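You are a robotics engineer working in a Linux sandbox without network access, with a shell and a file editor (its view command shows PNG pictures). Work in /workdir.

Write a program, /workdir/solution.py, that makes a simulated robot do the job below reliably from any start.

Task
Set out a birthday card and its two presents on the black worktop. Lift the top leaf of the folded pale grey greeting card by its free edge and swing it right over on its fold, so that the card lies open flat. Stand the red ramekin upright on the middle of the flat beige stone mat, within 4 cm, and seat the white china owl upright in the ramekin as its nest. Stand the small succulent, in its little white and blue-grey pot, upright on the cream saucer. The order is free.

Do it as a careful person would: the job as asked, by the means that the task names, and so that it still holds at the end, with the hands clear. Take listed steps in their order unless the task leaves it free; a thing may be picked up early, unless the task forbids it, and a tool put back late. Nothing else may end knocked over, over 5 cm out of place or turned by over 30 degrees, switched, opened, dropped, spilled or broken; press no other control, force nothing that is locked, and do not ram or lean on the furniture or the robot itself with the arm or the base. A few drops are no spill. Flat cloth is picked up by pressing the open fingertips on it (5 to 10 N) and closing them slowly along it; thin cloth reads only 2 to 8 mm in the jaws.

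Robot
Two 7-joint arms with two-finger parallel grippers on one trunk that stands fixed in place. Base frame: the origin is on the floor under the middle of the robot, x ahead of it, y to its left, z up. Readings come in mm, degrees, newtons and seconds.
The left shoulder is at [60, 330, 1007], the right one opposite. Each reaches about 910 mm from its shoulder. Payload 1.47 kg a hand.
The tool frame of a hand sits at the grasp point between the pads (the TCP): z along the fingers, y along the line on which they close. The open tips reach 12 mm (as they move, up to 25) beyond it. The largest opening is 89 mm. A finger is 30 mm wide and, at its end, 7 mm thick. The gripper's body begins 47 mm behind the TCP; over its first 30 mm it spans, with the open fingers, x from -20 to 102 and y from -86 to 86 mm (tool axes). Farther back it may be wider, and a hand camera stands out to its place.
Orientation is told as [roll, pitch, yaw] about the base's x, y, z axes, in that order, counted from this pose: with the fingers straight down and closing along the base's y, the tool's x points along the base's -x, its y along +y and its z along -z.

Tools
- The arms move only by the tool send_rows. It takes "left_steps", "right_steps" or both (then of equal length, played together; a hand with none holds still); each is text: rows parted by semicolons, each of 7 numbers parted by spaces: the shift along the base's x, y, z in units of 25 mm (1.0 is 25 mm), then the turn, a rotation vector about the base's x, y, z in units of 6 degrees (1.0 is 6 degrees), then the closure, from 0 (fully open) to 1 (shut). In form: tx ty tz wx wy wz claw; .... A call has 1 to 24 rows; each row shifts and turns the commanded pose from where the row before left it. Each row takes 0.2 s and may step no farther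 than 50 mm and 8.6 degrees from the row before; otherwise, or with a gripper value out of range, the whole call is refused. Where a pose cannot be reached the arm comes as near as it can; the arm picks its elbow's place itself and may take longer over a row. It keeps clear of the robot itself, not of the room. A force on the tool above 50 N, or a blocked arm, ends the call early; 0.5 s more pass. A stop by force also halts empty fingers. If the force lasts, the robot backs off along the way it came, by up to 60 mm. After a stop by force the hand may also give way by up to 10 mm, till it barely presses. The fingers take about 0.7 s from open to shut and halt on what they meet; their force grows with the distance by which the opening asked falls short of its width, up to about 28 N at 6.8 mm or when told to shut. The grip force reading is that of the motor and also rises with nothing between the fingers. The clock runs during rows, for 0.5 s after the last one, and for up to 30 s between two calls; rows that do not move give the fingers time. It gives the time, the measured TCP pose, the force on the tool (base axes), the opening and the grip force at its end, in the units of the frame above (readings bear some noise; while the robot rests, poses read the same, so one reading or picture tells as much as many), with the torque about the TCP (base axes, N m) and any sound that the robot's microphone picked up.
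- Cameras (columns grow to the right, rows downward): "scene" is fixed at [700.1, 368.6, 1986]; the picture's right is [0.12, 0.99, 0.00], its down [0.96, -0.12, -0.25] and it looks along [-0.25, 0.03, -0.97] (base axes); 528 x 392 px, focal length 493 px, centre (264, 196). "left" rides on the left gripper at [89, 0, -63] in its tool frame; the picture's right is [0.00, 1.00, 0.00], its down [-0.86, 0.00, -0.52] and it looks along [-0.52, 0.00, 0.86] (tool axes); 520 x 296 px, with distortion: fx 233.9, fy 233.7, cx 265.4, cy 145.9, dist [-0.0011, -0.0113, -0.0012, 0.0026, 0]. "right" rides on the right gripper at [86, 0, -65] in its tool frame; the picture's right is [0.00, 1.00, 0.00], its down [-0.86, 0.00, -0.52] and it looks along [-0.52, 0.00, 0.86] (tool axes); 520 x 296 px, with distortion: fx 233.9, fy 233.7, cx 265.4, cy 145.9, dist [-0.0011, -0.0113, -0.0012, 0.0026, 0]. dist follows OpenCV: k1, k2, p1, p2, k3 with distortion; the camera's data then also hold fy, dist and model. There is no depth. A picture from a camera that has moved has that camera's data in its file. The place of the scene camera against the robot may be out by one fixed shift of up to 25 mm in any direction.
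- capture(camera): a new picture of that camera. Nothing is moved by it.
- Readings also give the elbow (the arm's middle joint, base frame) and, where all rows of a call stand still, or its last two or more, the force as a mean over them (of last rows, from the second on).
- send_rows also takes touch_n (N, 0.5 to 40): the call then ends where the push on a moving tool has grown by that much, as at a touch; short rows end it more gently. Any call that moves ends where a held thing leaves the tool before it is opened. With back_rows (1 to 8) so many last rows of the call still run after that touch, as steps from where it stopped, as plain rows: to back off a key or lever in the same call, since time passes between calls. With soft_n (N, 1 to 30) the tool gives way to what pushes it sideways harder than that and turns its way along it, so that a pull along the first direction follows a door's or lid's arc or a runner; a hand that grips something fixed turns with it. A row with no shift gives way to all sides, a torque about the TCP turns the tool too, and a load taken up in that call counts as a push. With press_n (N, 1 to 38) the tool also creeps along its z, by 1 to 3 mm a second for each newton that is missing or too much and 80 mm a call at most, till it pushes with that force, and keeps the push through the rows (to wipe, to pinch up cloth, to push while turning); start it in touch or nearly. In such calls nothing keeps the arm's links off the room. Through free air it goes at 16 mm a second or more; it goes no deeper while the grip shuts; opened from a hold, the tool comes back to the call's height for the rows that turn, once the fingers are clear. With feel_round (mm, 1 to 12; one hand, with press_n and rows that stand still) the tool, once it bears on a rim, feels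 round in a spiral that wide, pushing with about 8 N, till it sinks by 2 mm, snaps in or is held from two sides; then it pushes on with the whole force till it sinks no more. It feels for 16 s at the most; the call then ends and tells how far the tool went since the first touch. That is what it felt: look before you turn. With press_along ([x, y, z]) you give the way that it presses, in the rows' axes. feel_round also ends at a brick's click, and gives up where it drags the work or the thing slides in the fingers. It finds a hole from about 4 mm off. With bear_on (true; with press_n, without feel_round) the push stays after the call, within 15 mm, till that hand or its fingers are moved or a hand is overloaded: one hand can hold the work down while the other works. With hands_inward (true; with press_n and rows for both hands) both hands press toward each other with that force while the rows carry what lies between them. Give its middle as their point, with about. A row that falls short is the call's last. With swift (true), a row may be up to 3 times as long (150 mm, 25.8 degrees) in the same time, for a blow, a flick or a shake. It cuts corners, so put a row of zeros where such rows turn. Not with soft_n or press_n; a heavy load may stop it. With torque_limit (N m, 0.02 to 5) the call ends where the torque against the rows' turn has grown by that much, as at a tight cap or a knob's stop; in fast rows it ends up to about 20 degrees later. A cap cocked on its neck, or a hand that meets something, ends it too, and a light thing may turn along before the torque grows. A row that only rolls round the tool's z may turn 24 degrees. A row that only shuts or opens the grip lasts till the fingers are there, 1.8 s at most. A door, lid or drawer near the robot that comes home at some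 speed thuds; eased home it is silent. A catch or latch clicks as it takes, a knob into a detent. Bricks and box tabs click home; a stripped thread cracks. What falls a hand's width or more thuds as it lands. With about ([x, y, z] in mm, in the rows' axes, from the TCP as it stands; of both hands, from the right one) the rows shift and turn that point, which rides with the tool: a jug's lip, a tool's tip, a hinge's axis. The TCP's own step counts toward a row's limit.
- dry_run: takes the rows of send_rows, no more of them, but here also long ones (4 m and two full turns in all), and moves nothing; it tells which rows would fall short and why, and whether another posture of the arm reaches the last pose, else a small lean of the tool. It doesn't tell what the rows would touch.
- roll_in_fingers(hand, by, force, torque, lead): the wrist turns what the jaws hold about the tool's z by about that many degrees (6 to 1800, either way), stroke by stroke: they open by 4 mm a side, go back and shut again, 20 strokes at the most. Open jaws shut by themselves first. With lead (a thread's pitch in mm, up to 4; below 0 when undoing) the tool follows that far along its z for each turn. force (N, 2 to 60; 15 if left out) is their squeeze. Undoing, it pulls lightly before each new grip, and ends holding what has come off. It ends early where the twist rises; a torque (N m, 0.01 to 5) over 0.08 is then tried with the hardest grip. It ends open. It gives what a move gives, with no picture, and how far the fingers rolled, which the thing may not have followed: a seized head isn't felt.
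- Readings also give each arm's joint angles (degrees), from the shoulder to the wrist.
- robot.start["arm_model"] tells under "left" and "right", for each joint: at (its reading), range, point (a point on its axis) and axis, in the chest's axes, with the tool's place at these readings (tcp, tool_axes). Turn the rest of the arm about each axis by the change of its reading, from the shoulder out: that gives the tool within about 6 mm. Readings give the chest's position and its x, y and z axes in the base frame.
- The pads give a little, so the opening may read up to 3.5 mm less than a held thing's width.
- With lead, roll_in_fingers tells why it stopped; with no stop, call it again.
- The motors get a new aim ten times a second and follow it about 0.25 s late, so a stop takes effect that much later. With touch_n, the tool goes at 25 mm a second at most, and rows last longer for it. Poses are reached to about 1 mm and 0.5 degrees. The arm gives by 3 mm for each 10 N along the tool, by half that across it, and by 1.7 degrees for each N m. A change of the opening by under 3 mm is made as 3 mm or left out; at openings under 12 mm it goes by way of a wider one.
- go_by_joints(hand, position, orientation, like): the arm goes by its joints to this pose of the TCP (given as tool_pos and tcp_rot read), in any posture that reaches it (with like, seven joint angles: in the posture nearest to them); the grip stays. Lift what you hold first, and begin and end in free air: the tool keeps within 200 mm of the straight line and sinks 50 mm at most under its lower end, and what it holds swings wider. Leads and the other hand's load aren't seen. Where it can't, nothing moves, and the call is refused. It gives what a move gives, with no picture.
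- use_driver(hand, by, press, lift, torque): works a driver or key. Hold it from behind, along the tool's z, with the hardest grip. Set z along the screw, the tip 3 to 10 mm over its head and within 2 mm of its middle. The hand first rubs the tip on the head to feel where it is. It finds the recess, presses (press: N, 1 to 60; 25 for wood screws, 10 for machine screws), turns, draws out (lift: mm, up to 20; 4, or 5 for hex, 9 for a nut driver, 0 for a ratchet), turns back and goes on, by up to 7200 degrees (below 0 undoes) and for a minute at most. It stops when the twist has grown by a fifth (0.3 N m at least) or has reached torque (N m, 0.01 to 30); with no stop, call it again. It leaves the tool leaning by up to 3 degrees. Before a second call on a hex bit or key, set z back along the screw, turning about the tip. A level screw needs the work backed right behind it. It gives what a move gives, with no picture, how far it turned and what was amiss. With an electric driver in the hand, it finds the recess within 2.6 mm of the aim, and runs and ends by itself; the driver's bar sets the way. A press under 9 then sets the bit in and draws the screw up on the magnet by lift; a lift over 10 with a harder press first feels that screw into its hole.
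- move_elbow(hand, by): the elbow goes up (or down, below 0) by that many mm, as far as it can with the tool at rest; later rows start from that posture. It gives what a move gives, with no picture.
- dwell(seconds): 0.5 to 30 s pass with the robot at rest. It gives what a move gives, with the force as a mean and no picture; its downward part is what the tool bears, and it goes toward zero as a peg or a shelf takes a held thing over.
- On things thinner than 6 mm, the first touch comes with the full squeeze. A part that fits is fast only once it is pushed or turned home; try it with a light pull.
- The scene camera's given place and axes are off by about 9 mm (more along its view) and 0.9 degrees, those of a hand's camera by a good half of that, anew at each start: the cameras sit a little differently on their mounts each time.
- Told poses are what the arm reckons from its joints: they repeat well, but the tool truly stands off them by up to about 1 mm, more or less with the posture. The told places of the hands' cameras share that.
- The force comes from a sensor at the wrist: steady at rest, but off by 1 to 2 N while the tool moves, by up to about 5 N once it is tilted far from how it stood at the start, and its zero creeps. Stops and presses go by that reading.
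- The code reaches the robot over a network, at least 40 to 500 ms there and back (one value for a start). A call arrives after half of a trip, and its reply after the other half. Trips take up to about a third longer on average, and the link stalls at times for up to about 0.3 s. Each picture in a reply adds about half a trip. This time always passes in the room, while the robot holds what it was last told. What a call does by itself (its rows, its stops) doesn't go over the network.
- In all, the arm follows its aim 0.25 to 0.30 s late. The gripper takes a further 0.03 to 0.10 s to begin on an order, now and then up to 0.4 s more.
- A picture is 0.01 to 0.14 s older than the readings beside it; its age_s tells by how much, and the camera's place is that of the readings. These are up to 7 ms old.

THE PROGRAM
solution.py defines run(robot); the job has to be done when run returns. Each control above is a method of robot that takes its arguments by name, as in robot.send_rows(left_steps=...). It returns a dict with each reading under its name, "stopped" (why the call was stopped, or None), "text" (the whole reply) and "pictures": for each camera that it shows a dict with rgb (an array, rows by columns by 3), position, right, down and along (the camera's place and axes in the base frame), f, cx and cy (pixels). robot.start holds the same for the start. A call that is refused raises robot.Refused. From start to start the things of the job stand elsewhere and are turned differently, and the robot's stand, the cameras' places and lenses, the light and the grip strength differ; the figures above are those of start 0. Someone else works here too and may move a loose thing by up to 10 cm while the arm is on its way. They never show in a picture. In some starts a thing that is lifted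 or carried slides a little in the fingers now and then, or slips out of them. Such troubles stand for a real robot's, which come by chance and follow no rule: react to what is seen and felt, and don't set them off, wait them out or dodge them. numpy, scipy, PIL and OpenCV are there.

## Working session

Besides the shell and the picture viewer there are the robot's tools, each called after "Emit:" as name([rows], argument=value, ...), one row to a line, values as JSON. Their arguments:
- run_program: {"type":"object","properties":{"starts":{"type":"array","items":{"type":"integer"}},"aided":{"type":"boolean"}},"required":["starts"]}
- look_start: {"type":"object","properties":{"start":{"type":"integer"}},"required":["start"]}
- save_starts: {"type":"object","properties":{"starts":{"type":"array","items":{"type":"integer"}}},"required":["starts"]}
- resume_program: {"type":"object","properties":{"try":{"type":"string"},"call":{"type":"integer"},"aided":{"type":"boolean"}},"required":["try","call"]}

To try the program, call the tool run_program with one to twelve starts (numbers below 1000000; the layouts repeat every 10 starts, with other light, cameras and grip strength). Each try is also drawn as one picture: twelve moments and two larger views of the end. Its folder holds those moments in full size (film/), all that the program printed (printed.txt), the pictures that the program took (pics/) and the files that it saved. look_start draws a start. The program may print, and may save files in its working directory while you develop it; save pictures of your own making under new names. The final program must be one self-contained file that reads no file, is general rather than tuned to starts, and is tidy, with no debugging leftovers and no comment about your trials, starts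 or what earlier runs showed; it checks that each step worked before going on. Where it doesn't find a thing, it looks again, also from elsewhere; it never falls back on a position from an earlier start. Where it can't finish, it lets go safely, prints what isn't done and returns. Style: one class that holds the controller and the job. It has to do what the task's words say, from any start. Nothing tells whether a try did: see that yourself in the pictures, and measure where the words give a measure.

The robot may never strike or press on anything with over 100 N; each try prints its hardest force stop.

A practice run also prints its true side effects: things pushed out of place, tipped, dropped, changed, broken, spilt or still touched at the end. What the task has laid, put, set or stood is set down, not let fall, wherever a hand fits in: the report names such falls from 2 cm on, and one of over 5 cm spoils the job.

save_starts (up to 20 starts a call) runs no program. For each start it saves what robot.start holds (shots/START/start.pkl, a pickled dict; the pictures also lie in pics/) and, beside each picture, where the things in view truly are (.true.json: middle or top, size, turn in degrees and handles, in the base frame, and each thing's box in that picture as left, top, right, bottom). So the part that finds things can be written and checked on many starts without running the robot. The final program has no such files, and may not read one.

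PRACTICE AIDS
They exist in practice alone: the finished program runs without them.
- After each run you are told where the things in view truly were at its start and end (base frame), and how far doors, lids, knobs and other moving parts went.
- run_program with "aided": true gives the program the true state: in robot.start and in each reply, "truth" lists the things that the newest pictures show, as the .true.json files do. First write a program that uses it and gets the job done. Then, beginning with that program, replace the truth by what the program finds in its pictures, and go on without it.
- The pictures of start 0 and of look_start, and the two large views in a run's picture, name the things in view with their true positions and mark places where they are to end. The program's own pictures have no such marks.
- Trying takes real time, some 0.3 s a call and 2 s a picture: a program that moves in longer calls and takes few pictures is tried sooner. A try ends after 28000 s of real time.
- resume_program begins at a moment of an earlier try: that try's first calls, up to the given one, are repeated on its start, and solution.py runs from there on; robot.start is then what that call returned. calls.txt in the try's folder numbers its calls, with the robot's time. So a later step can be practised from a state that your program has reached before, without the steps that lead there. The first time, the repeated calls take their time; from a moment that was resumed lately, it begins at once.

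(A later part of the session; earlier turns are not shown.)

Emit:
run_program(starts=[310,311,312,313,314,315,316,317,318,319,323,324], aided=false)

```text
start 310: the program ran to its end; ended at 349 s after 190 calls; force stops 0; side effects: none; picture: runs/031_start310/film.png
truly, at the start (base frame, mm): greeting card back leaf middle [400.0, 195.0, 951.0], turned to 31.9 degrees (shut 0.0, open 180.0); ramekin middle [405.0, 435.0, 933.0], turned 44.0 degrees; stone plant mat middle [540.0, 748.0, 914.0], turned 1.0 degrees; white china owl middle [672.0, 416.0, 958.0], turned -82.0 degrees; ramekin top [405.0, 435.0, 918.0], turned 44.0 degrees; small succulent middle [560.0, 390.0, 956.0], turned -124.0 degrees; saucer top [682.0, 184.0, 916.0], turned 166.0 degrees; greeting card middle [400.0, 207.0, 910.0], turned 0.0 degrees; front left hob knob middle [360.0, -205.0, 862.0], turned to 0.0 degrees (shut 0.0, open -270.0); two-tone candle jar middle [777.0, 561.0, 965.0], turned -90.0 degrees
truly, at the end (base frame, mm): greeting card back leaf middle [401.0, 56.0, 910.0], turned to 180.0 degrees (shut 0.0, open 180.0); ramekin middle [539.0, 746.0, 941.0], turned 54.0 degrees; stone plant mat middle [540.0, 748.0, 914.0], turned 1.0 degrees; white china owl middle [536.0, 747.0, 974.0], turned -73.0 degrees; ramekin top [539.0, 746.0, 926.0], turned 54.0 degrees; small succulent middle [682.0, 185.0, 963.0], turned -143.0 degrees; greeting card middle [401.0, 204.0, 910.0], turned 0.0 degrees; scone middle [688.0, -318.0, 985.0]; scone middle [729.0, -346.0, 1024.0]; rear right hob knob middle [360.0, -345.0, 862.0], turned to 0.0 degrees (shut 0.0, open -270.0); rear left hob knob middle [360.0, -275.0, 862.0], turned to 0.0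 degrees (shut 0.0, open -270.0); front right hob knob middle [360.0, -415.0, 862.0], turned to 0.0 degrees (shut 0.0, open -270.0); scone middle [728.0, -386.0, 985.0]; front left hob knob middle [360.0, -205.0, 862.0], turned to 0.0 degrees (shut 0.0, open -270.0); scone middle [754.0, -424.0, 1024.0]; scone middle [732.0, -465.0, 985.0]
truly, parts that move: greeting card back leaf turns from 0 (shut) to 180 (open) degrees: 31.9 at the start, 31.5 to 180 on the way, 180 at the end; front left hob knob turns from 0 (shut) to -270 (open) degrees: 0 at the start, 0 to 0 on the way, 0 at the end; rear right hob knob turns from 0 (shut) to -270 (open) degrees: 0 at the start, 0 to 0 on the way, 0 at the end; rear left hob knob turns from 0 (shut) to -270 (open) degrees: 0 at the start, 0 to 0 on the way, 0 at the end; front right hob knob turns from 0 (shut) to -270 (open) degrees: 0 at the start, 0 to 0 on the way, 0 at the end; left unit top drawer slides from 0 (shut) to 420 (open) mm: 0 at the start, 0 to 0 on the way, 0 at the end; left unit middle drawer slides from 0 (shut) to 420 (open) mm: 0 at the start, 0 to 0 on the way, 0 at the end
Trouble: the owl slid in the fingers
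All done.

start 311: the program ran to its end; ended at 321 s after 176 calls; force stops 0; side effects: none; picture: runs/031_start311/film.png
truly, at the start (base frame, mm): greeting card back leaf middle [400.0, 145.0, 951.0], turned to 31.9 degrees (shut 0.0, open 180.0); ramekin middle [398.0, 358.0, 933.0], turned 103.0 degrees; stone plant mat middle [532.0, 660.0, 914.0], turned -159.0 degrees; white china owl middle [533.0, 457.0, 958.0], turned -88.0 degrees; ramekin top [398.0, 358.0, 918.0], turned 103.0 degrees; small succulent middle [544.0, 308.0, 956.0], turned -143.0 degrees; saucer top [617.0, -29.0, 916.0], turned 58.0 degrees; greeting card middle [400.0, 157.0, 910.0], turned 0.0 degrees; saucer middle [617.0, -29.0, 920.0], turned 58.0 degrees; front left hob knob middle [360.0, -255.0, 862.0], turned to 0.0 degrees (shut 0.0, open -270.0); two-tone candle jar middle [777.0, 511.0, 965.0], turned -90.0 degrees
truly, at the end (base frame, mm): greeting card back leaf middle [397.0, 9.0, 910.0], turned to 180.0 degrees (shut 0.0, open 180.0); ramekin middle [531.0, 658.0, 941.0], turned 125.0 degrees; stone plant mat middle [532.0, 660.0, 914.0], turned -159.0 degrees; white china owl middle [533.0, 659.0, 974.0], turned -78.0 degrees; ramekin top [531.0, 658.0, 926.0], turned 125.0 degrees; small succulent middle [617.0, -28.0, 963.0], turned -172.0 degrees; saucer top [617.0, -29.0, 916.0], turned 58.0 degrees; scone middle [688.0, -368.0, 985.0]; greeting card middle [401.0, 157.0, 910.0], turned -1.0 degrees; scone middle [729.0, -396.0, 1024.0]; rear left hob knob middle [360.0, -325.0, 862.0], turned to 0.0 degrees (shut 0.0, open -270.0); scone middle [743.0, -433.0, 1064.0]; rear right hob knob middle [360.0, -395.0, 862.0],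 turned to 0.0 degrees (shut 0.0, open -270.0); front left hob knob middle [360.0, -255.0, 862.0], turned to 0.0 degrees (shut 0.0, open -270.0); front right hob knob middle [360.0, -465.0, 862.0], turned to 0.0 degrees (shut 0.0, open -270.0); scone middle [728.0, -436.0, 985.0]
truly, parts that move: greeting card back leaf turns from 0 (shut) to 180 (open) degrees: 31.9 at the start, 31.9 to 180 on the way, 180 at the end; front left hob knob turns from 0 (shut) to -270 (open) degrees: 0 at the start, 0 to 0 on the way, 0 at the end; rear left hob knob turns from 0 (shut) to -270 (open) degrees: 0 at the start, 0 to 0 on the way, 0 at the end; rear right hob knob turns from 0 (shut) to -270 (open) degrees: 0 at the start, 0 to 0 on the way, 0 at the end; front right hob knob turns from 0 (shut) to -270 (open) degrees: 0 at the start, 0 to 0 on the way, 0 at the end; left unit top drawer slides from 0 (shut) to 420 (open) mm: 0 at the start, 0 to 0 on the way, 0 at the end; star lamp button slides from 0 (shut) to 4 (open) mm: -0 at the start, -0 to -0 on the way, -0 at the end; left unit middle drawer slides from 0 (shut) to 420 (open) mm: 0 at the start, 0 to 0 on the way, 0 at the end
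All done.

start 312: the program ran to its end; ended at 339 s after 208 calls; force stops 0; side effects: none; picture: runs/031_start312/film.png
truly, at the start (base frame, mm): greeting card back leaf middle [400.0, 145.0, 951.0], turned to 31.9 degrees (shut 0.0, open 180.0); ramekin middle [476.0, 407.0, 933.0], turned -150.0 degrees; stone plant mat middle [552.0, 748.0, 914.0], turned 148.0 degrees; white china owl middle [613.0, 456.0, 958.0], turned -79.0 degrees; ramekin top [476.0, 407.0, 918.0], turned -150.0 degrees; small succulent middle [636.0, 343.0, 956.0], turned -139.0 degrees; saucer top [649.0, 63.0, 916.0], turned 18.0 degrees; greeting card middle [400.0, 157.0, 910.0], turned 0.0 degrees; saucer middle [649.0, 63.0, 920.0], turned 18.0 degrees; front left hob knob middle [360.0, -255.0, 862.0], turned to 0.0 degrees (shut 0.0, open -270.0)
truly, at the end (base frame, mm): greeting card back leaf middle [403.0, 9.0, 910.0], turned to 180.0 degrees (shut 0.0, open 180.0); ramekin middle [550.0, 745.0, 941.0], turned -128.0 degrees; stone plant mat middle [552.0, 748.0, 914.0], turned 148.0 degrees; white china owl middle [548.0, 745.0, 974.0], turned -61.0 degrees; ramekin top [550.0, 745.0, 926.0], turned -128.0 degrees; small succulent middle [648.0, 64.0, 963.0], turned -164.0 degrees; scone middle [688.0, -368.0, 985.0]; greeting card middle [404.0, 157.0, 910.0], turned 0.0 degrees; scone middle [729.0, -396.0, 1024.0]; rear left hob knob middle [360.0, -325.0, 862.0], turned to 0.0 degrees (shut 0.0, open -270.0); scone middle [743.0, -433.0, 1064.0]; rear right hob knob middle [360.0, -395.0, 862.0], turned to 0.0 degrees (shut 0.0, open -270.0); front left hob knob middle [360.0, -255.0, 862.0], turned to 0.0 degrees (shut 0.0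, open -270.0); front right hob knob middle [360.0, -465.0, 862.0], turned to 0.0 degrees (shut 0.0, open -270.0); scone middle [728.0, -436.0, 985.0]; grey butter dish cover middle [765.0, -258.0, 1010.0], turned -88.0 degrees
truly, parts that move: greeting card back leaf turns from 0 (shut) to 180 (open) degrees: 31.9 at the start, 31.9 to 180 on the way, 180 at the end; front left hob knob turns from 0 (shut) to -270 (open) degrees: 0 at the start, 0 to 0 on the way, 0 at the end; rear left hob knob turns from 0 (shut) to -270 (open) degrees: 0 at the start, 0 to 0 on the way, 0 at the end; rear right hob knob turns from 0 (shut) to -270 (open) degrees: 0 at the start, 0 to 0 on the way, 0 at the end; front right hob knob turns from 0 (shut) to -270 (open) degrees: 0 at the start, 0 to 0 on the way, 0 at the end; star lamp button slides from 0 (shut) to 4 (open) mm: -0 at the start, -0 to -0 on the way, -0 at the end; left unit top drawer slides from 0 (shut) to 420 (open) mm: 0 at the start, 0 to 0 on the way, 0 at the end; left unit middle drawer slides from 0 (shut) to 420 (open) mm: 0 at the start, 0 to 0 on the way, 0 at the end
Trouble: the card is no longer where it was
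Trouble: the card is no longer where it was
All done.

start 313: the program ran to its end; ended at 290 s after 175 calls; force stops 0; side effects: none; picture: runs/031_start313/film.png
truly, at the start (base frame, mm): greeting card back leaf middle [350.0, 145.0, 951.0], turned to 31.9 degrees (shut 0.0, open 180.0); ramekin middle [326.0, 316.0, 933.0], turned 58.0 degrees; stone plant mat middle [464.0, 651.0, 914.0], turned 103.0 degrees; white china owl middle [631.0, 456.0, 958.0], turned -5.0 degrees; ramekin top [326.0, 316.0, 918.0], turned 58.0 degrees; small succulent middle [522.0, 316.0, 956.0], turned -113.0 degrees; saucer top [627.0, -34.0, 916.0], turned -95.0 degrees; scone middle [638.0, -368.0, 985.0]; scone middle [679.0, -396.0, 1024.0]; scone middle [693.0, -433.0, 1064.0]; scone middle [678.0, -436.0, 985.0]; grey butter dish cover middle [715.0, -258.0, 1010.0], turned -88.0 degrees; scone middle [718.0, -370.0, 985.0]; thin serving board middle [716.0, -368.0, 959.0], turned -89.0 degrees; grey butter dish middle [715.0, -258.0, 974.0], turned -88.0 degrees; scone middle [704.0, -474.0, 1024.0]
truly, at the end (base frame, mm): greeting card back leaf middle [359.0, 9.0, 910.0], turned to 180.0 degrees (shut 0.0, open 180.0); ramekin middle [462.0, 650.0, 941.0], turned 86.0 degrees; stone plant mat middle [464.0, 651.0, 914.0], turned 103.0 degrees; white china owl middle [463.0, 651.0, 974.0], turned 7.0 degrees; ramekin top [462.0, 650.0, 926.0], turned 86.0 degrees; small succulent middle [626.0, -34.0, 963.0], turned -144.0 degrees; saucer top [627.0, -34.0, 916.0], turned -95.0 degrees; scone middle [638.0, -368.0, 985.0]; scone middle [679.0, -396.0, 1024.0]; scone middle [693.0, -433.0, 1064.0]; scone middle [678.0, -436.0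, 985.0]; grey butter dish cover middle [715.0, -258.0, 1010.0], turned -88.0 degrees; scone middle [704.0, -474.0, 1024.0]; greeting card middle [349.0, 157.0, 910.0], turned 4.0 degrees; scone middle [718.0, -370.0, 985.0]; rear left hob knob middle [310.0, -325.0, 862.0], turned to 0.0 degrees (shut 0.0, open -270.0)
truly, parts that move: greeting card back leaf turns from 0 (shut) to 180 (open) degrees: 31.9 at the start, 31.9 to 180 on the way, 180 at the end; rear left hob knob turns from 0 (shut) to -270 (open) degrees: 0 at the start, 0 to 0 on the way, 0 at the end; left unit top drawer slides from 0 (shut) to 420 (open) mm: 0 at the start, 0 to 0 on the way, 0 at the end; star lamp button slides from 0 (shut) to 4 (open) mm: -0 at the start, -0 to -0 on the way, -0 at the end; front left hob knob turns from 0 (shut) to -270 (open) degrees: 0 at the start, 0 to 0 on the way, 0 at the end; rear right hob knob turns from 0 (shut) to -270 (open) degrees: 0 at the start, 0 to 0 on the way, 0 at the end; front right hob knob turns from 0 (shut) to -270 (open) degrees: 0 at the start, 0 to 0 on the way, 0 at the end
All done.

start 314: the program ran to its end; ended at 405 s after 230 calls; force stops 0; side effects: none; picture: runs/031_start314/film.png
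truly, at the start (base frame, mm): greeting card back leaf middle [400.0, 195.0, 951.0], turned to 31.9 degrees (shut 0.0, open 180.0); ramekin middle [454.0, 468.0, 933.0], turned 129.0 degrees; stone plant mat middle [570.0, 798.0, 914.0], turned 15.0 degrees; white china owl middle [644.0, 514.0, 958.0], turned 93.0 degrees; ramekin top [454.0, 468.0, 918.0], turned 129.0 degrees; small succulent middle [537.0, 212.0, 956.0], turned -53.0 degrees; saucer top [525.0, 13.0, 916.0], turned -11.0 degrees; greeting card middle [400.0, 207.0, 910.0], turned 0.0 degrees; saucer middle [525.0, 13.0, 920.0], turned -11.0 degrees; front left hob knob middle [360.0, -205.0, 862.0], turned to 0.0 degrees (shut 0.0, open -270.0)
truly, at the end (base frame, mm): greeting card back leaf middle [383.0, 50.0, 910.0], turned to 180.0 degrees (shut 0.0, open 180.0); ramekin middle [569.0, 797.0, 941.0], turned 163.0 degrees; stone plant mat middle [570.0, 798.0, 914.0], turned 15.0 degrees; white china owl middle [569.0, 797.0, 974.0], turned 91.0 degrees; small succulent middle [526.0, 14.0, 963.0], turned -74.0 degrees; saucer top [525.0, 13.0, 916.0], turned -11.0 degrees; greeting card middle [376.0, 198.0, 910.0], turned 3.0 degrees; scone middle [688.0, -318.0, 985.0]; scone middle [743.0, -383.0, 1064.0]; scone middle [729.0, -346.0, 1024.0]; rear right hob knob middle [360.0, -345.0, 862.0], turned to 0.0 degrees (shut 0.0, open -270.0); rear left hob knob middle [360.0, -275.0, 862.0], turned to 0.0 degrees (shut 0.0, open -270.0); front right hob knob middle [360.0, -415.0, 862.0], turned to 0.0 degrees (shut 0.0, open -270.0); scone middle [728.0, -386.0, 985.0]; front left hob knob middle [360.0, -205.0, 862.0], turned to 0.0 degrees (shut 0.0, open -270.0); scone middle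 [732.0, -465.0, 985.0]
truly, parts that move: greeting card back leaf turns from 0 (shut) to 180 (open) degrees: 31.9 at the start, 31.9 to 180 on the way, 180 at the end; front left hob knob turns from 0 (shut) to -270 (open) degrees: 0 at the start, 0 to 0 on the way, 0 at the end; rear right hob knob turns from 0 (shut) to -270 (open) degrees: 0 at the start, 0 to 0 on the way, 0 at the end; rear left hob knob turns from 0 (shut) to -270 (open) degrees: 0 at the start, 0 to 0 on the way, 0 at the end; front right hob knob turns from 0 (shut) to -270 (open) degrees: 0 at the start, 0 to 0 on the way, 0 at the end; left unit top drawer slides from 0 (shut) to 420 (open) mm: 0 at the start, 0 to 0 on the way, 0 at the end; left unit middle drawer slides from 0 (shut) to 420 (open) mm: 0 at the start, 0 to 0 on the way, 0 at the end
Trouble: the fingers touched something on their way round the ramekin
Trouble: the owl slid in the fingers
All done.

start 315: the program ran to its end; ended at 291 s after 184 calls; force stops 0; side effects: none; picture: runs/031_start315/film.png
truly, at the start (base frame, mm): greeting card back leaf middle [400.0, 245.0, 951.0], turned to 31.9 degrees (shut 0.0, open 180.0); ramekin middle [426.0, 489.0, 933.0], turned -63.0 degrees; stone plant mat middle [341.0, 723.0, 914.0], turned 77.0 degrees; white china owl middle [616.0, 523.0, 958.0], turned -104.0 degrees; ramekin top [426.0, 489.0, 918.0], turned -63.0 degrees; small succulent middle [669.0, 416.0, 956.0], turned -179.0 degrees; saucer top [657.0, 211.0, 916.0], turned -172.0 degrees; greeting card middle [400.0, 257.0, 910.0], turned 0.0 degrees; front left hob knob middle [360.0, -155.0, 862.0], turned to 0.0 degrees (shut 0.0, open -270.0); saucer middle [657.0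, 211.0, 920.0], turned -172.0 degrees
truly, at the end (base frame, mm): greeting card back leaf middle [404.0, 109.0, 910.0], turned to 180.0 degrees (shut 0.0, open 180.0); ramekin middle [342.0, 722.0, 941.0], turned -63.0 degrees; stone plant mat middle [341.0, 723.0, 914.0], turned 77.0 degrees; white china owl middle [342.0, 722.0, 974.0], turned -99.0 degrees; small succulent middle [657.0, 212.0, 963.0], turned 161.0 degrees; greeting card middle [403.0, 257.0, 910.0], turned 1.0 degrees; scone middle [743.0, -333.0, 1064.0]; scone middle [688.0, -268.0, 985.0]; scone middle [729.0, -296.0, 1024.0]; front right hob knob middle [360.0, -365.0, 862.0], turned to 0.0 degrees (shut 0.0, open -270.0); rear right hob knob middle [360.0, -295.0, 862.0], turned to 0.0 degrees (shut 0.0, open -270.0); scone middle [728.0, -336.0, 985.0]; rear left hob knob middle [360.0, -225.0, 862.0], turned to 0.0 degrees (shut 0.0, open -270.0); scone middle [754.0, -374.0, 1024.0]; top left oven knob middle [360.0, -455.0, 862.0], turned to 0.0 degrees (shut 0.0, open 270.0); scone middle [732.0, -415.0, 985.0]
truly, parts that move: greeting card back leaf turns from 0 (shut) to 180 (open) degrees: 31.9 at the start, 31.9 to 180 on the way, 180 at the end; front left hob knob turns from 0 (shut) to -270 (open) degrees: 0 at the start, 0 to 0 on the way, 0 at the end; front right hob knob turns from 0 (shut) to -270 (open) degrees: 0 at the start, 0 to 0 on the way, 0 at the end; rear right hob knob turns from 0 (shut) to -270 (open) degrees: 0 at the start, 0 to 0 on the way, 0 at the end; rear left hob knob turns from 0 (shut) to -270 (open) degrees: 0 at the start, 0 to 0 on the way, 0 at the end; top left oven knob turns from 0 (shut) to 270 (open) degrees: 0 at the start, 0 to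 0 on the way, 0 at the end; star lamp button slides from 0 (shut) to 4 (open) mm: -0 at the start, -0 to -0 on the way, -0 at the end; left unit top drawer slides from 0 (shut) to 420 (open) mm: 0 at the start, 0 to 0 on the way, 0 at the end
Trouble: the views of the ramekin don't agree
All done.

start 316: the program ran to its end; ended at 265 s after 160 calls; force stops 0; side effects: none; picture: runs/031_start316/film.png
truly, at the start (base frame, mm): greeting card back leaf middle [450.0, 195.0, 951.0], turned to 31.9 degrees (shut 0.0, open 180.0); ramekin middle [433.0, 464.0, 933.0], turned -164.0 degrees; stone plant mat middle [342.0, 651.0, 914.0], turned -159.0 degrees; white china owl middle [558.0, 452.0, 958.0], turned 159.0 degrees; ramekin top [433.0, 464.0, 918.0], turned -164.0 degrees; small succulent middle [704.0, 395.0, 956.0], turned 90.0 degrees; saucer top [661.0, 237.0, 916.0], turned 34.0 degrees; greeting card middle [450.0, 207.0, 910.0], turned 0.0 degrees; saucer middle [661.0, 237.0, 920.0], turned 34.0 degrees; front left hob knob middle [410.0, -205.0, 862.0], turned to 0.0 degrees (shut 0.0, open -270.0); rear left hob knob middle [410.0, -275.0, 862.0], turned to 0.0 degrees (shut 0.0, open -270.0)
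truly, at the end (base frame, mm): greeting card back leaf middle [459.0, 57.0, 910.0], turned to 180.0 degrees (shut 0.0, open 180.0); ramekin middle [344.0, 649.0, 941.0], turned -159.0 degrees; stone plant mat middle [342.0, 651.0, 914.0], turned -159.0 degrees; white china owl middle [342.0, 649.0, 974.0], turned 169.0 degrees; small succulent middle [661.0, 238.0, 963.0], turned 75.0 degrees; greeting card middle [452.0, 205.0, 910.0], turned 3.0 degrees; rear right hob knob middle [410.0, -345.0, 862.0], turned to 0.0 degrees (shut 0.0, open -270.0); rear left hob knob middle [410.0, -275.0, 862.0], turned to 0.0 degrees (shut 0.0, open -270.0); front right hob knob middle [410.0, -415.0, 862.0], turned to 0.0 degrees (shut 0.0, open -270.0); front left hob knob middle [410.0, -205.0, 862.0], turned to 0.0 degrees (shut 0.0, open -270.0); scone middle [738.0, -318.0, 985.0]; saucer middle [661.0, 237.0, 920.0], turned 34.0 degrees; top left oven knob middle [410.0, -505.0, 862.0], turned to 0.0 degrees (shut 0.0, open 270.0); scone middle [779.0, -346.0, 1024.0]; scone middle [778.0, -386.0, 985.0]; scone middle [804.0, -424.0, 1024.0]
truly, parts that move: greeting card back leaf turns from 0 (shut) to 180 (open) degrees: 31.9 at the start, 31.9 to 180 on the way, 180 at the end; front left hob knob turns from 0 (shut) to -270 (open) degrees: 0 at the start, 0 to 0 on the way, 0 at the end; rear left hob knob turns from 0 (shut) to -270 (open) degrees: 0 at the start, 0 to 0 on the way, 0 at the end; rear right hob knob turns from 0 (shut) to -270 (open) degrees: 0 at the start, 0 to 0 on the way, 0 at the end; front right hob knob turns from 0 (shut) to -270 (open) degrees: 0 at the start, 0 to 0 on the way, 0 at the end; top left oven knob turns from 0 (shut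) to 270 (open) degrees: 0 at the start, 0 to 0 on the way, 0 at the end; bottom left oven knob turns from 0 (shut) to 270 (open) degrees: 0 at the start, 0 to 0 on the way, 0 at the end; left unit top drawer slides from 0 (shut) to 420 (open) mm: 0 at the start, 0 to 0 on the way, 0 at the end
All done.

start 317: the program ran to its end; ended at 334 s after 186 calls; force stops 0; side effects: none; picture: runs/031_start317/film.png
truly, at the start (base frame, mm): greeting card back leaf middle [450.0, 145.0, 951.0], turned to 31.9 degrees (shut 0.0, open 180.0); ramekin middle [474.0, 419.0, 933.0], turned -47.0 degrees; stone plant mat middle [479.0, 677.0, 914.0], turned -150.0 degrees; white china owl middle [633.0, 412.0, 958.0], turned -78.0 degrees; ramekin top [474.0, 419.0, 918.0], turned -47.0 degrees; small succulent middle [720.0, 246.0, 956.0], turned -108.0 degrees; saucer top [643.0, 27.0, 916.0], turned 62.0 degrees; greeting card middle [450.0, 157.0, 910.0], turned 0.0 degrees; saucer middle [643.0, 27.0, 920.0], turned 62.0 degrees; front left hob knob middle [410.0, -255.0, 862.0], turned to 0.0 degrees (shut 0.0, open -270.0)
truly, at the end (base frame, mm): greeting card back leaf middle [446.0, 1.0, 910.0], turned to 180.0 degrees (shut 0.0, open 180.0); ramekin middle [479.0, 676.0, 941.0], turned 0.0 degrees; stone plant mat middle [479.0, 677.0, 914.0], turned -150.0 degrees; white china owl middle [477.0, 675.0, 974.0], turned -61.0 degrees; ramekin top [479.0, 676.0, 926.0], turned 0.0 degrees; small succulent middle [643.0, 27.0, 963.0], turned -129.0 degrees; rear left hob knob middle [410.0, -325.0, 862.0], turned to 0.0 degrees (shut 0.0, open -270.0); greeting card middle [450.0, 150.0, 910.0], turned -2.0 degrees; rear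 right hob knob middle [410.0, -395.0, 862.0], turned to 0.0 degrees (shut 0.0, open -270.0); front left hob knob middle [410.0, -255.0, 862.0], turned to 0.0 degrees (shut 0.0, open -270.0); front right hob knob middle [410.0, -465.0, 862.0], turned to 0.0 degrees (shut 0.0, open -270.0); scone middle [738.0, -368.0, 985.0]; scone middle [779.0, -396.0, 1024.0]; scone middle [793.0, -433.0, 1064.0]; top left oven knob middle [410.0, -555.0, 862.0], turned to 0.0 degrees (shut 0.0, open 270.0); grey butter dish cover middle [815.0, -258.0, 1010.0], turned -88.0 degrees
truly, parts that move: greeting card back leaf turns from 0 (shut) to 180 (open) degrees: 31.9 at the start, 31.5 to 180 on the way, 180 at the end; front left hob knob turns from 0 (shut) to -270 (open) degrees: 0 at the start, 0 to 0 on the way, 0 at the end; rear left hob knob turns from 0 (shut) to -270 (open) degrees: 0 at the start, 0 to 0 on the way, 0 at the end; rear right hob knob turns from 0 (shut) to -270 (open) degrees: 0 at the start, 0 to 0 on the way, 0 at the end; front right hob knob turns from 0 (shut) to -270 (open) degrees: 0 at the start, 0 to 0 on the way, 0 at the end; top left oven knob turns from 0 (shut) to 270 (open) degrees: 0 at the start, 0 to 0 on the way, 0 at the end; left unit top drawer slides from 0 (shut) to 420 (open) mm: 0 at the start, 0 to 0 on the way, 0 at the end; star lamp button slides from 0 (shut) to 4 (open) mm: -0 at the start, -0 to -0 on the way, -0 at the end
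Trouble: the fingers touched something on their way round the ramekin
All done.

start 318: the program ran to its end; ended at 286 s after 168 calls; force stops 0; side effects: none; picture: runs/031_start318/film.png
truly, at the start (base frame, mm): greeting card back leaf middle [400.0, 195.0, 951.0], turned to 31.9 degrees (shut 0.0, open 180.0); ramekin middle [365.0, 375.0, 933.0], turned 75.0 degrees; stone plant mat middle [604.0, 716.0, 914.0], turned -110.0 degrees; white china owl middle [673.0, 504.0, 958.0], turned -84.0 degrees; ramekin top [365.0, 375.0, 918.0], turned 75.0 degrees; small succulent middle [568.0, 341.0, 956.0], turned 21.0 degrees; saucer top [675.0, 107.0, 916.0], turned 39.0 degrees; greeting card middle [400.0, 207.0, 910.0], turned 0.0 degrees; front left hob knob middle [360.0, -205.0, 862.0], turned to 0.0 degrees (shut 0.0, open -270.0); rear left hob knob middle [360.0, -275.0, 862.0], turned to 0.0 degrees (shut 0.0, open -270.0); saucer middle [675.0, 107.0, 920.0], turned 39.0 degrees
truly, at the end (base frame, mm): greeting card back leaf middle [405.0, 60.0, 910.0], turned to 180.0 degrees (shut 0.0, open 180.0); ramekin middle [604.0, 715.0, 941.0], turned 70.0 degrees; stone plant mat middle [604.0, 716.0, 914.0], turned -110.0 degrees; white china owl middle [604.0, 717.0, 974.0], turned -75.0 degrees; small succulent middle [674.0, 107.0, 963.0], turned 0.0 degrees; greeting card middle [404.0, 209.0, 910.0], turned 0.0 degrees; scone middle [688.0, -318.0, 985.0]; scone middle [729.0, -346.0, 1024.0]; rear right hob knob middle [360.0, -345.0, 862.0], turned to 0.0 degrees (shut 0.0, open -270.0); rear left hob knob middle [360.0, -275.0, 862.0], turned to 0.0 degrees (shut 0.0, open -270.0); front right hob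 knob middle [360.0, -415.0, 862.0], turned to 0.0 degrees (shut 0.0, open -270.0); scone middle [728.0, -386.0, 985.0]; front left hob knob middle [360.0, -205.0, 862.0], turned to 0.0 degrees (shut 0.0, open -270.0); scone middle [754.0, -424.0, 1024.0]; scone middle [732.0, -464.0, 985.0]; top left oven knob middle [360.0, -505.0, 862.0], turned to 0.0 degrees (shut 0.0, open 270.0)
truly, parts that move: greeting card back leaf turns from 0 (shut) to 180 (open) degrees: 31.9 at the start, 31.9 to 180 on the way, 180 at the end; front left hob knob turns from 0 (shut) to -270 (open) degrees: 0 at the start, 0 to 0 on the way, 0 at the end; rear left hob knob turns from 0 (shut) to -270 (open) degrees: 0 at the start, 0 to 0 on the way, 0 at the end; rear right hob knob turns from 0 (shut) to -270 (open) degrees: 0 at the start, 0 to 0 on the way, 0 at the end; front right hob knob turns from 0 (shut) to -270 (open) degrees: 0 at the start, 0 to 0 on the way, 0 at the end; left unit top drawer slides from 0 (shut) to 420 (open) mm: 0 at the start, 0 to 0 on the way, 0 at the end; star lamp button slides from 0 (shut) to 4 (open) mm: -0 at the start, -0 to -0 on the way, -0 at the end; top left oven knob turns from 0 (shut) to 270 (open) degrees: 0 at the start, 0 to 0 on the way, 0 at the end
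All done.

start 319: the program ran to its end; ended at 288 s after 170 calls; force stops 0; side effects: none; picture: runs/031_start319/film.png
truly, at the start (base frame, mm): greeting card back leaf middle [400.0, 195.0, 951.0], turned to 31.9 degrees (shut 0.0, open 180.0); ramekin middle [355.0, 439.0, 933.0], turned -84.0 degrees; stone plant mat middle [294.0, 657.0, 914.0], turned -134.0 degrees; white china owl middle [613.0, 461.0, 958.0], turned 170.0 degrees; ramekin top [355.0, 439.0, 918.0], turned -84.0 degrees; small succulent middle [572.0, 194.0, 956.0], turned -89.0 degrees; saucer top [533.0, 12.0, 916.0], turned -98.0 degrees; greeting card middle [400.0, 207.0, 910.0], turned 0.0 degrees; saucer middle [533.0, 12.0, 920.0], turned -98.0 degrees; front left hob knob middle [360.0, -205.0, 862.0], turned to 0.0 degrees (shut 0.0, open -270.0)
truly, at the end (base frame, mm): greeting card back leaf middle [399.0, 54.0, 910.0], turned to 180.0 degrees (shut 0.0, open 180.0); ramekin middle [293.0, 656.0, 941.0], turned -74.0 degrees; stone plant mat middle [294.0, 657.0, 914.0], turned -134.0 degrees; white china owl middle [291.0, 656.0, 974.0], turned -178.0 degrees; small succulent middle [535.0, 14.0, 963.0], turned -104.0 degrees; saucer top [533.0, 12.0, 916.0], turned -98.0 degrees; greeting card middle [402.0, 202.0, 910.0], turned -1.0 degrees; scone middle [688.0, -318.0, 985.0]; scone middle [729.0, -346.0, 1024.0]; rear right hob knob middle [360.0, -345.0, 862.0], turned to 0.0 degrees (shut 0.0, open -270.0); rear left hob knob middle [360.0, -275.0, 862.0], turned to 0.0 degrees (shut 0.0, open -270.0); front right hob knob middle [360.0, -415.0, 862.0], turned to 0.0 degrees (shut 0.0, open -270.0); front left hob knob middle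 [360.0, -205.0, 862.0], turned to 0.0 degrees (shut 0.0, open -270.0); scone middle [754.0, -424.0, 1024.0]; scone middle [732.0, -465.0, 985.0]; top left oven knob middle [360.0, -505.0, 862.0], turned to 0.0 degrees (shut 0.0, open 270.0)
truly, parts that move: greeting card back leaf turns from 0 (shut) to 180 (open) degrees: 31.9 at the start, 31.9 to 180 on the way, 180 at the end; front left hob knob turns from 0 (shut) to -270 (open) degrees: 0 at the start, 0 to 0 on the way, 0 at the end; rear right hob knob turns from 0 (shut) to -270 (open) degrees: 0 at the start, 0 to 0 on the way, 0 at the end; rear left hob knob turns from 0 (shut) to -270 (open) degrees: 0 at the start, 0 to 0 on the way, 0 at the end; front right hob knob turns from 0 (shut) to -270 (open) degrees: 0 at the start, 0 to 0 on the way, 0 at the end; star lamp button slides from 0 (shut) to 4 (open) mm: -0 at the start, -0 to -0 on the way, -0 at the end; left unit top drawer slides from 0 (shut) to 420 (open) mm: 0 at the start, 0 to 0 on the way, 0 at the end; left unit middle drawer slides from 0 (shut) to 420 (open) mm: 0 at the start, 0 to 0 on the way, 0 at the end
All done.

start 323: the program ran to its end; ended at 316 s after 172 calls; force stops 0; side effects: none; picture: runs/031_start323/film.png
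truly, at the start (base frame, mm): greeting card back leaf middle [350.0, 145.0, 951.0], turned to 31.9 degrees (shut 0.0, open 180.0); ramekin middle [326.0, 316.0, 933.0], turned 58.0 degrees; stone plant mat middle [464.0, 651.0, 914.0], turned 103.0 degrees; white china owl middle [631.0, 456.0, 958.0], turned -5.0 degrees; ramekin top [326.0, 316.0, 918.0], turned 58.0 degrees; small succulent middle [522.0, 316.0, 956.0], turned -113.0 degrees; saucer top [627.0, -34.0, 916.0], turned -95.0 degrees; rear left hob knob middle [310.0, -325.0, 862.0], turned to 0.0 degrees (shut 0.0, open -270.0); rear right hob knob middle [310.0, -395.0, 862.0], turned to 0.0 degrees (shut 0.0, open -270.0); greeting card middle [350.0, 157.0, 910.0], turned 0.0 degrees; front left hob knob middle [310.0, -255.0, 862.0], turned to 0.0 degrees (shut 0.0, open -270.0); front right hob knob middle [310.0, -465.0, 862.0], turned to 0.0 degrees (shut 0.0, open -270.0); scone middle [638.0, -368.0, 985.0]; top left oven knob middle [310.0, -555.0, 862.0], turned to 0.0 degrees (shut 0.0, open 270.0); scone middle [679.0, -396.0, 1024.0]; scone middle [693.0, -433.0, 1064.0]
truly, at the end (base frame, mm): greeting card back leaf middle [350.0, 9.0, 910.0], turned to 180.0 degrees (shut 0.0, open 180.0); ramekin middle [462.0, 651.0, 941.0], turned 86.0 degrees; stone plant mat middle [464.0, 651.0, 914.0], turned 103.0 degrees; white china owl middle [460.0, 652.0, 974.0], turned 6.0 degrees; small succulent middle [626.0, -33.0, 963.0], turned -144.0 degrees; saucer top [627.0, -34.0, 916.0], turned -95.0 degrees; scone middle [638.0, -368.0, 985.0]; scone middle [679.0, -396.0, 1024.0]; scone middle [693.0, -433.0, 1064.0]; scone middle [678.0, -436.0, 985.0]; grey butter dish cover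 middle [715.0, -258.0, 1010.0], turned -88.0 degrees; greeting card middle [352.0, 157.0, 910.0], turned -1.0 degrees; scone middle [704.0, -474.0, 1024.0]; scone middle [718.0, -370.0, 985.0]; rear left hob knob middle [310.0, -325.0, 862.0], turned to 0.0 degrees (shut 0.0, open -270.0); grey butter dish middle [715.0, -258.0, 974.0], turned -88.0 degrees
truly, parts that move: greeting card back leaf turns from 0 (shut) to 180 (open) degrees: 31.9 at the start, 31.9 to 180 on the way, 180 at the end; rear left hob knob turns from 0 (shut) to -270 (open) degrees: 0 at the start, 0 to 0 on the way, 0 at the end; rear right hob knob turns from 0 (shut) to -270 (open) degrees: 0 at the start, 0 to 0 on the way, 0 at the end; front left hob knob turns from 0 (shut) to -270 (open) degrees: 0 at the start, 0 to 0 on the way, 0 at the end; front right hob knob turns from 0 (shut) to -270 (open) degrees: 0 at the start, 0 to 0 on the way, 0 at the end; top left oven knob turns from 0 (shut) to 270 (open) degrees: 0 at the start, 0 to 0 on the way, 0 at the end; left unit top drawer slides from 0 (shut) to 420 (open) mm: 0 at the start, 0 to 0 on the way, 0 at the end; star lamp button slides from 0 (shut) to 4 (open) mm: -0 at the start, -0 to -0 on the way, -0 at the end
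All done.

start 324: the program ran to its end; ended at 320 s after 180 calls; force stops 0; side effects: none; picture: runs/031_start324/film.png
truly, at the start (base frame, mm): greeting card back leaf middle [400.0, 195.0, 951.0], turned to 31.9 degrees (shut 0.0, open 180.0); ramekin middle [454.0, 468.0, 933.0], turned 129.0 degrees; stone plant mat middle [570.0, 798.0, 914.0], turned 15.0 degrees; white china owl middle [644.0, 514.0, 958.0], turned 93.0 degrees; ramekin top [454.0, 468.0, 918.0], turned 129.0 degrees; small succulent middle [537.0, 212.0, 956.0], turned -53.0 degrees; saucer top [525.0, 13.0, 916.0], turned -11.0 degrees; greeting card middle [400.0, 207.0, 910.0], turned 0.0 degrees; saucer middle [525.0, 13.0, 920.0], turned -11.0 degrees; front left hob knob middle [360.0, -205.0, 862.0], turned to 0.0 degrees (shut 0.0, open -270.0); rear left hob knob middle [360.0, -275.0, 862.0], turned to 0.0 degrees (shut 0.0, open -270.0)
truly, at the end (base frame, mm): greeting card back leaf middle [393.0, 61.0, 910.0], turned to 180.0 degrees (shut 0.0, open 180.0); ramekin middle [572.0, 797.0, 941.0], turned 130.0 degrees; stone plant mat middle [570.0, 798.0, 914.0], turned 15.0 degrees; white china owl middle [569.0, 796.0, 974.0], turned 98.0 degrees; small succulent middle [524.0, 12.0, 963.0], turned -73.0 degrees; saucer top [525.0, 13.0, 916.0], turned -11.0 degrees; greeting card middle [391.0, 209.0, 910.0], turned 1.0 degrees; scone middle [688.0, -318.0, 985.0]; scone middle [743.0, -383.0, 1064.0]; scone middle [729.0, -346.0, 1024.0]; rear right hob knob middle [360.0, -345.0, 862.0], turned to 0.0 degrees (shut 0.0, open -270.0); rear left hob knob middle [360.0, -275.0, 862.0], turned to 0.0 degrees (shut 0.0, open -270.0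); front right hob knob middle [360.0, -415.0, 862.0], turned to 0.0 degrees (shut 0.0, open -270.0); scone middle [728.0, -386.0, 985.0]; front left hob knob middle [360.0, -205.0, 862.0], turned to 0.0 degrees (shut 0.0, open -270.0); scone middle [754.0, -424.0, 1024.0]
truly, parts that move: greeting card back leaf turns from 0 (shut) to 180 (open) degrees: 31.9 at the start, 31.6 to 180 on the way, 180 at the end; front left hob knob turns from 0 (shut) to -270 (open) degrees: 0 at the start, 0 to 0 on the way, 0 at the end; rear left hob knob turns from 0 (shut) to -270 (open) degrees: 0 at the start, 0 to 0 on the way, 0 at the end; rear right hob knob turns from 0 (shut) to -270 (open) degrees: 0 at the start, 0 to 0 on the way, 0 at the end; front right hob knob turns from 0 (shut) to -270 (open) degrees: 0 at the start, 0 to 0 on the way, 0 at the end; star lamp button slides from 0 (shut) to 4 (open) mm: -0 at the start, -0 to -0 on the way, -0 at the end; left unit middle drawer slides from 0 (shut) to 420 (open) mm: 0 at the start, 0 to 0 on the way, 0 at the end
All done.
```

```bash
cd /workdir; md5sum solution.py dev/main.py runs/031_start324/solution.py; for d in runs/031_*; do echo "$(basename $d): $(tr '\n' '|' < $d/printed.txt)"; done; grep -n "truth\|open(\|imwrite\|KNOCK\|ONLY" solution.py; for s in 312 314 317; do echo "== $s"; awk '{printf "%s %s %s | ", $1,$2,$4} END {print ""}' runs/031_start$s/calls.txt | grep -o "[0-9]* [0-9.]* go_by_joints" | tr '\n' ';' | sed 's/ go_by_joints//g'; echo; done
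```

```text
b2b5aa7737627765fb0d8f72803fd2b8  solution.py
b2b5aa7737627765fb0d8f72803fd2b8  dev/main.py
b2b5aa7737627765fb0d8f72803fd2b8  runs/031_start324/solution.py
031_start310: Trouble: the owl slid in the fingers|All done.|
031_start311: All done.|
031_start312: Trouble: the card is no longer where it was|Trouble: the card is no longer where it was|All done.|
031_start313: All done.|
031_start314: Trouble: the fingers touched something on their way round the ramekin|Trouble: the owl slid in the fingers|All done.|
031_start315: Trouble: the views of the ramekin don't agree|All done.|
031_start316: All done.|
031_start317: Trouble: the fingers touched something on their way round the ramekin|All done.|
031_start318: All done.|
031_start319: All done.|
031_start323: All done.|
031_start324: All done.|
== 312
1 1.7;2 3.5;138 228.1;140 231.7;156 253.5;158 257.8;187 305.0;195 321.6;207 337.9;208 339.4;
== 314
1 1.9;2 4.0;44 108.9;46 112.2;75 158.9;99 190.4;101 193.2;138 251.2;209 364.5;217 385.5;229 403.7;230 405.2;
== 317
1 2.5;2 8.9;44 107.9;46 111.3;116 221.9;165 295.6;173 315.4;185 332.8;186 334.1;
```

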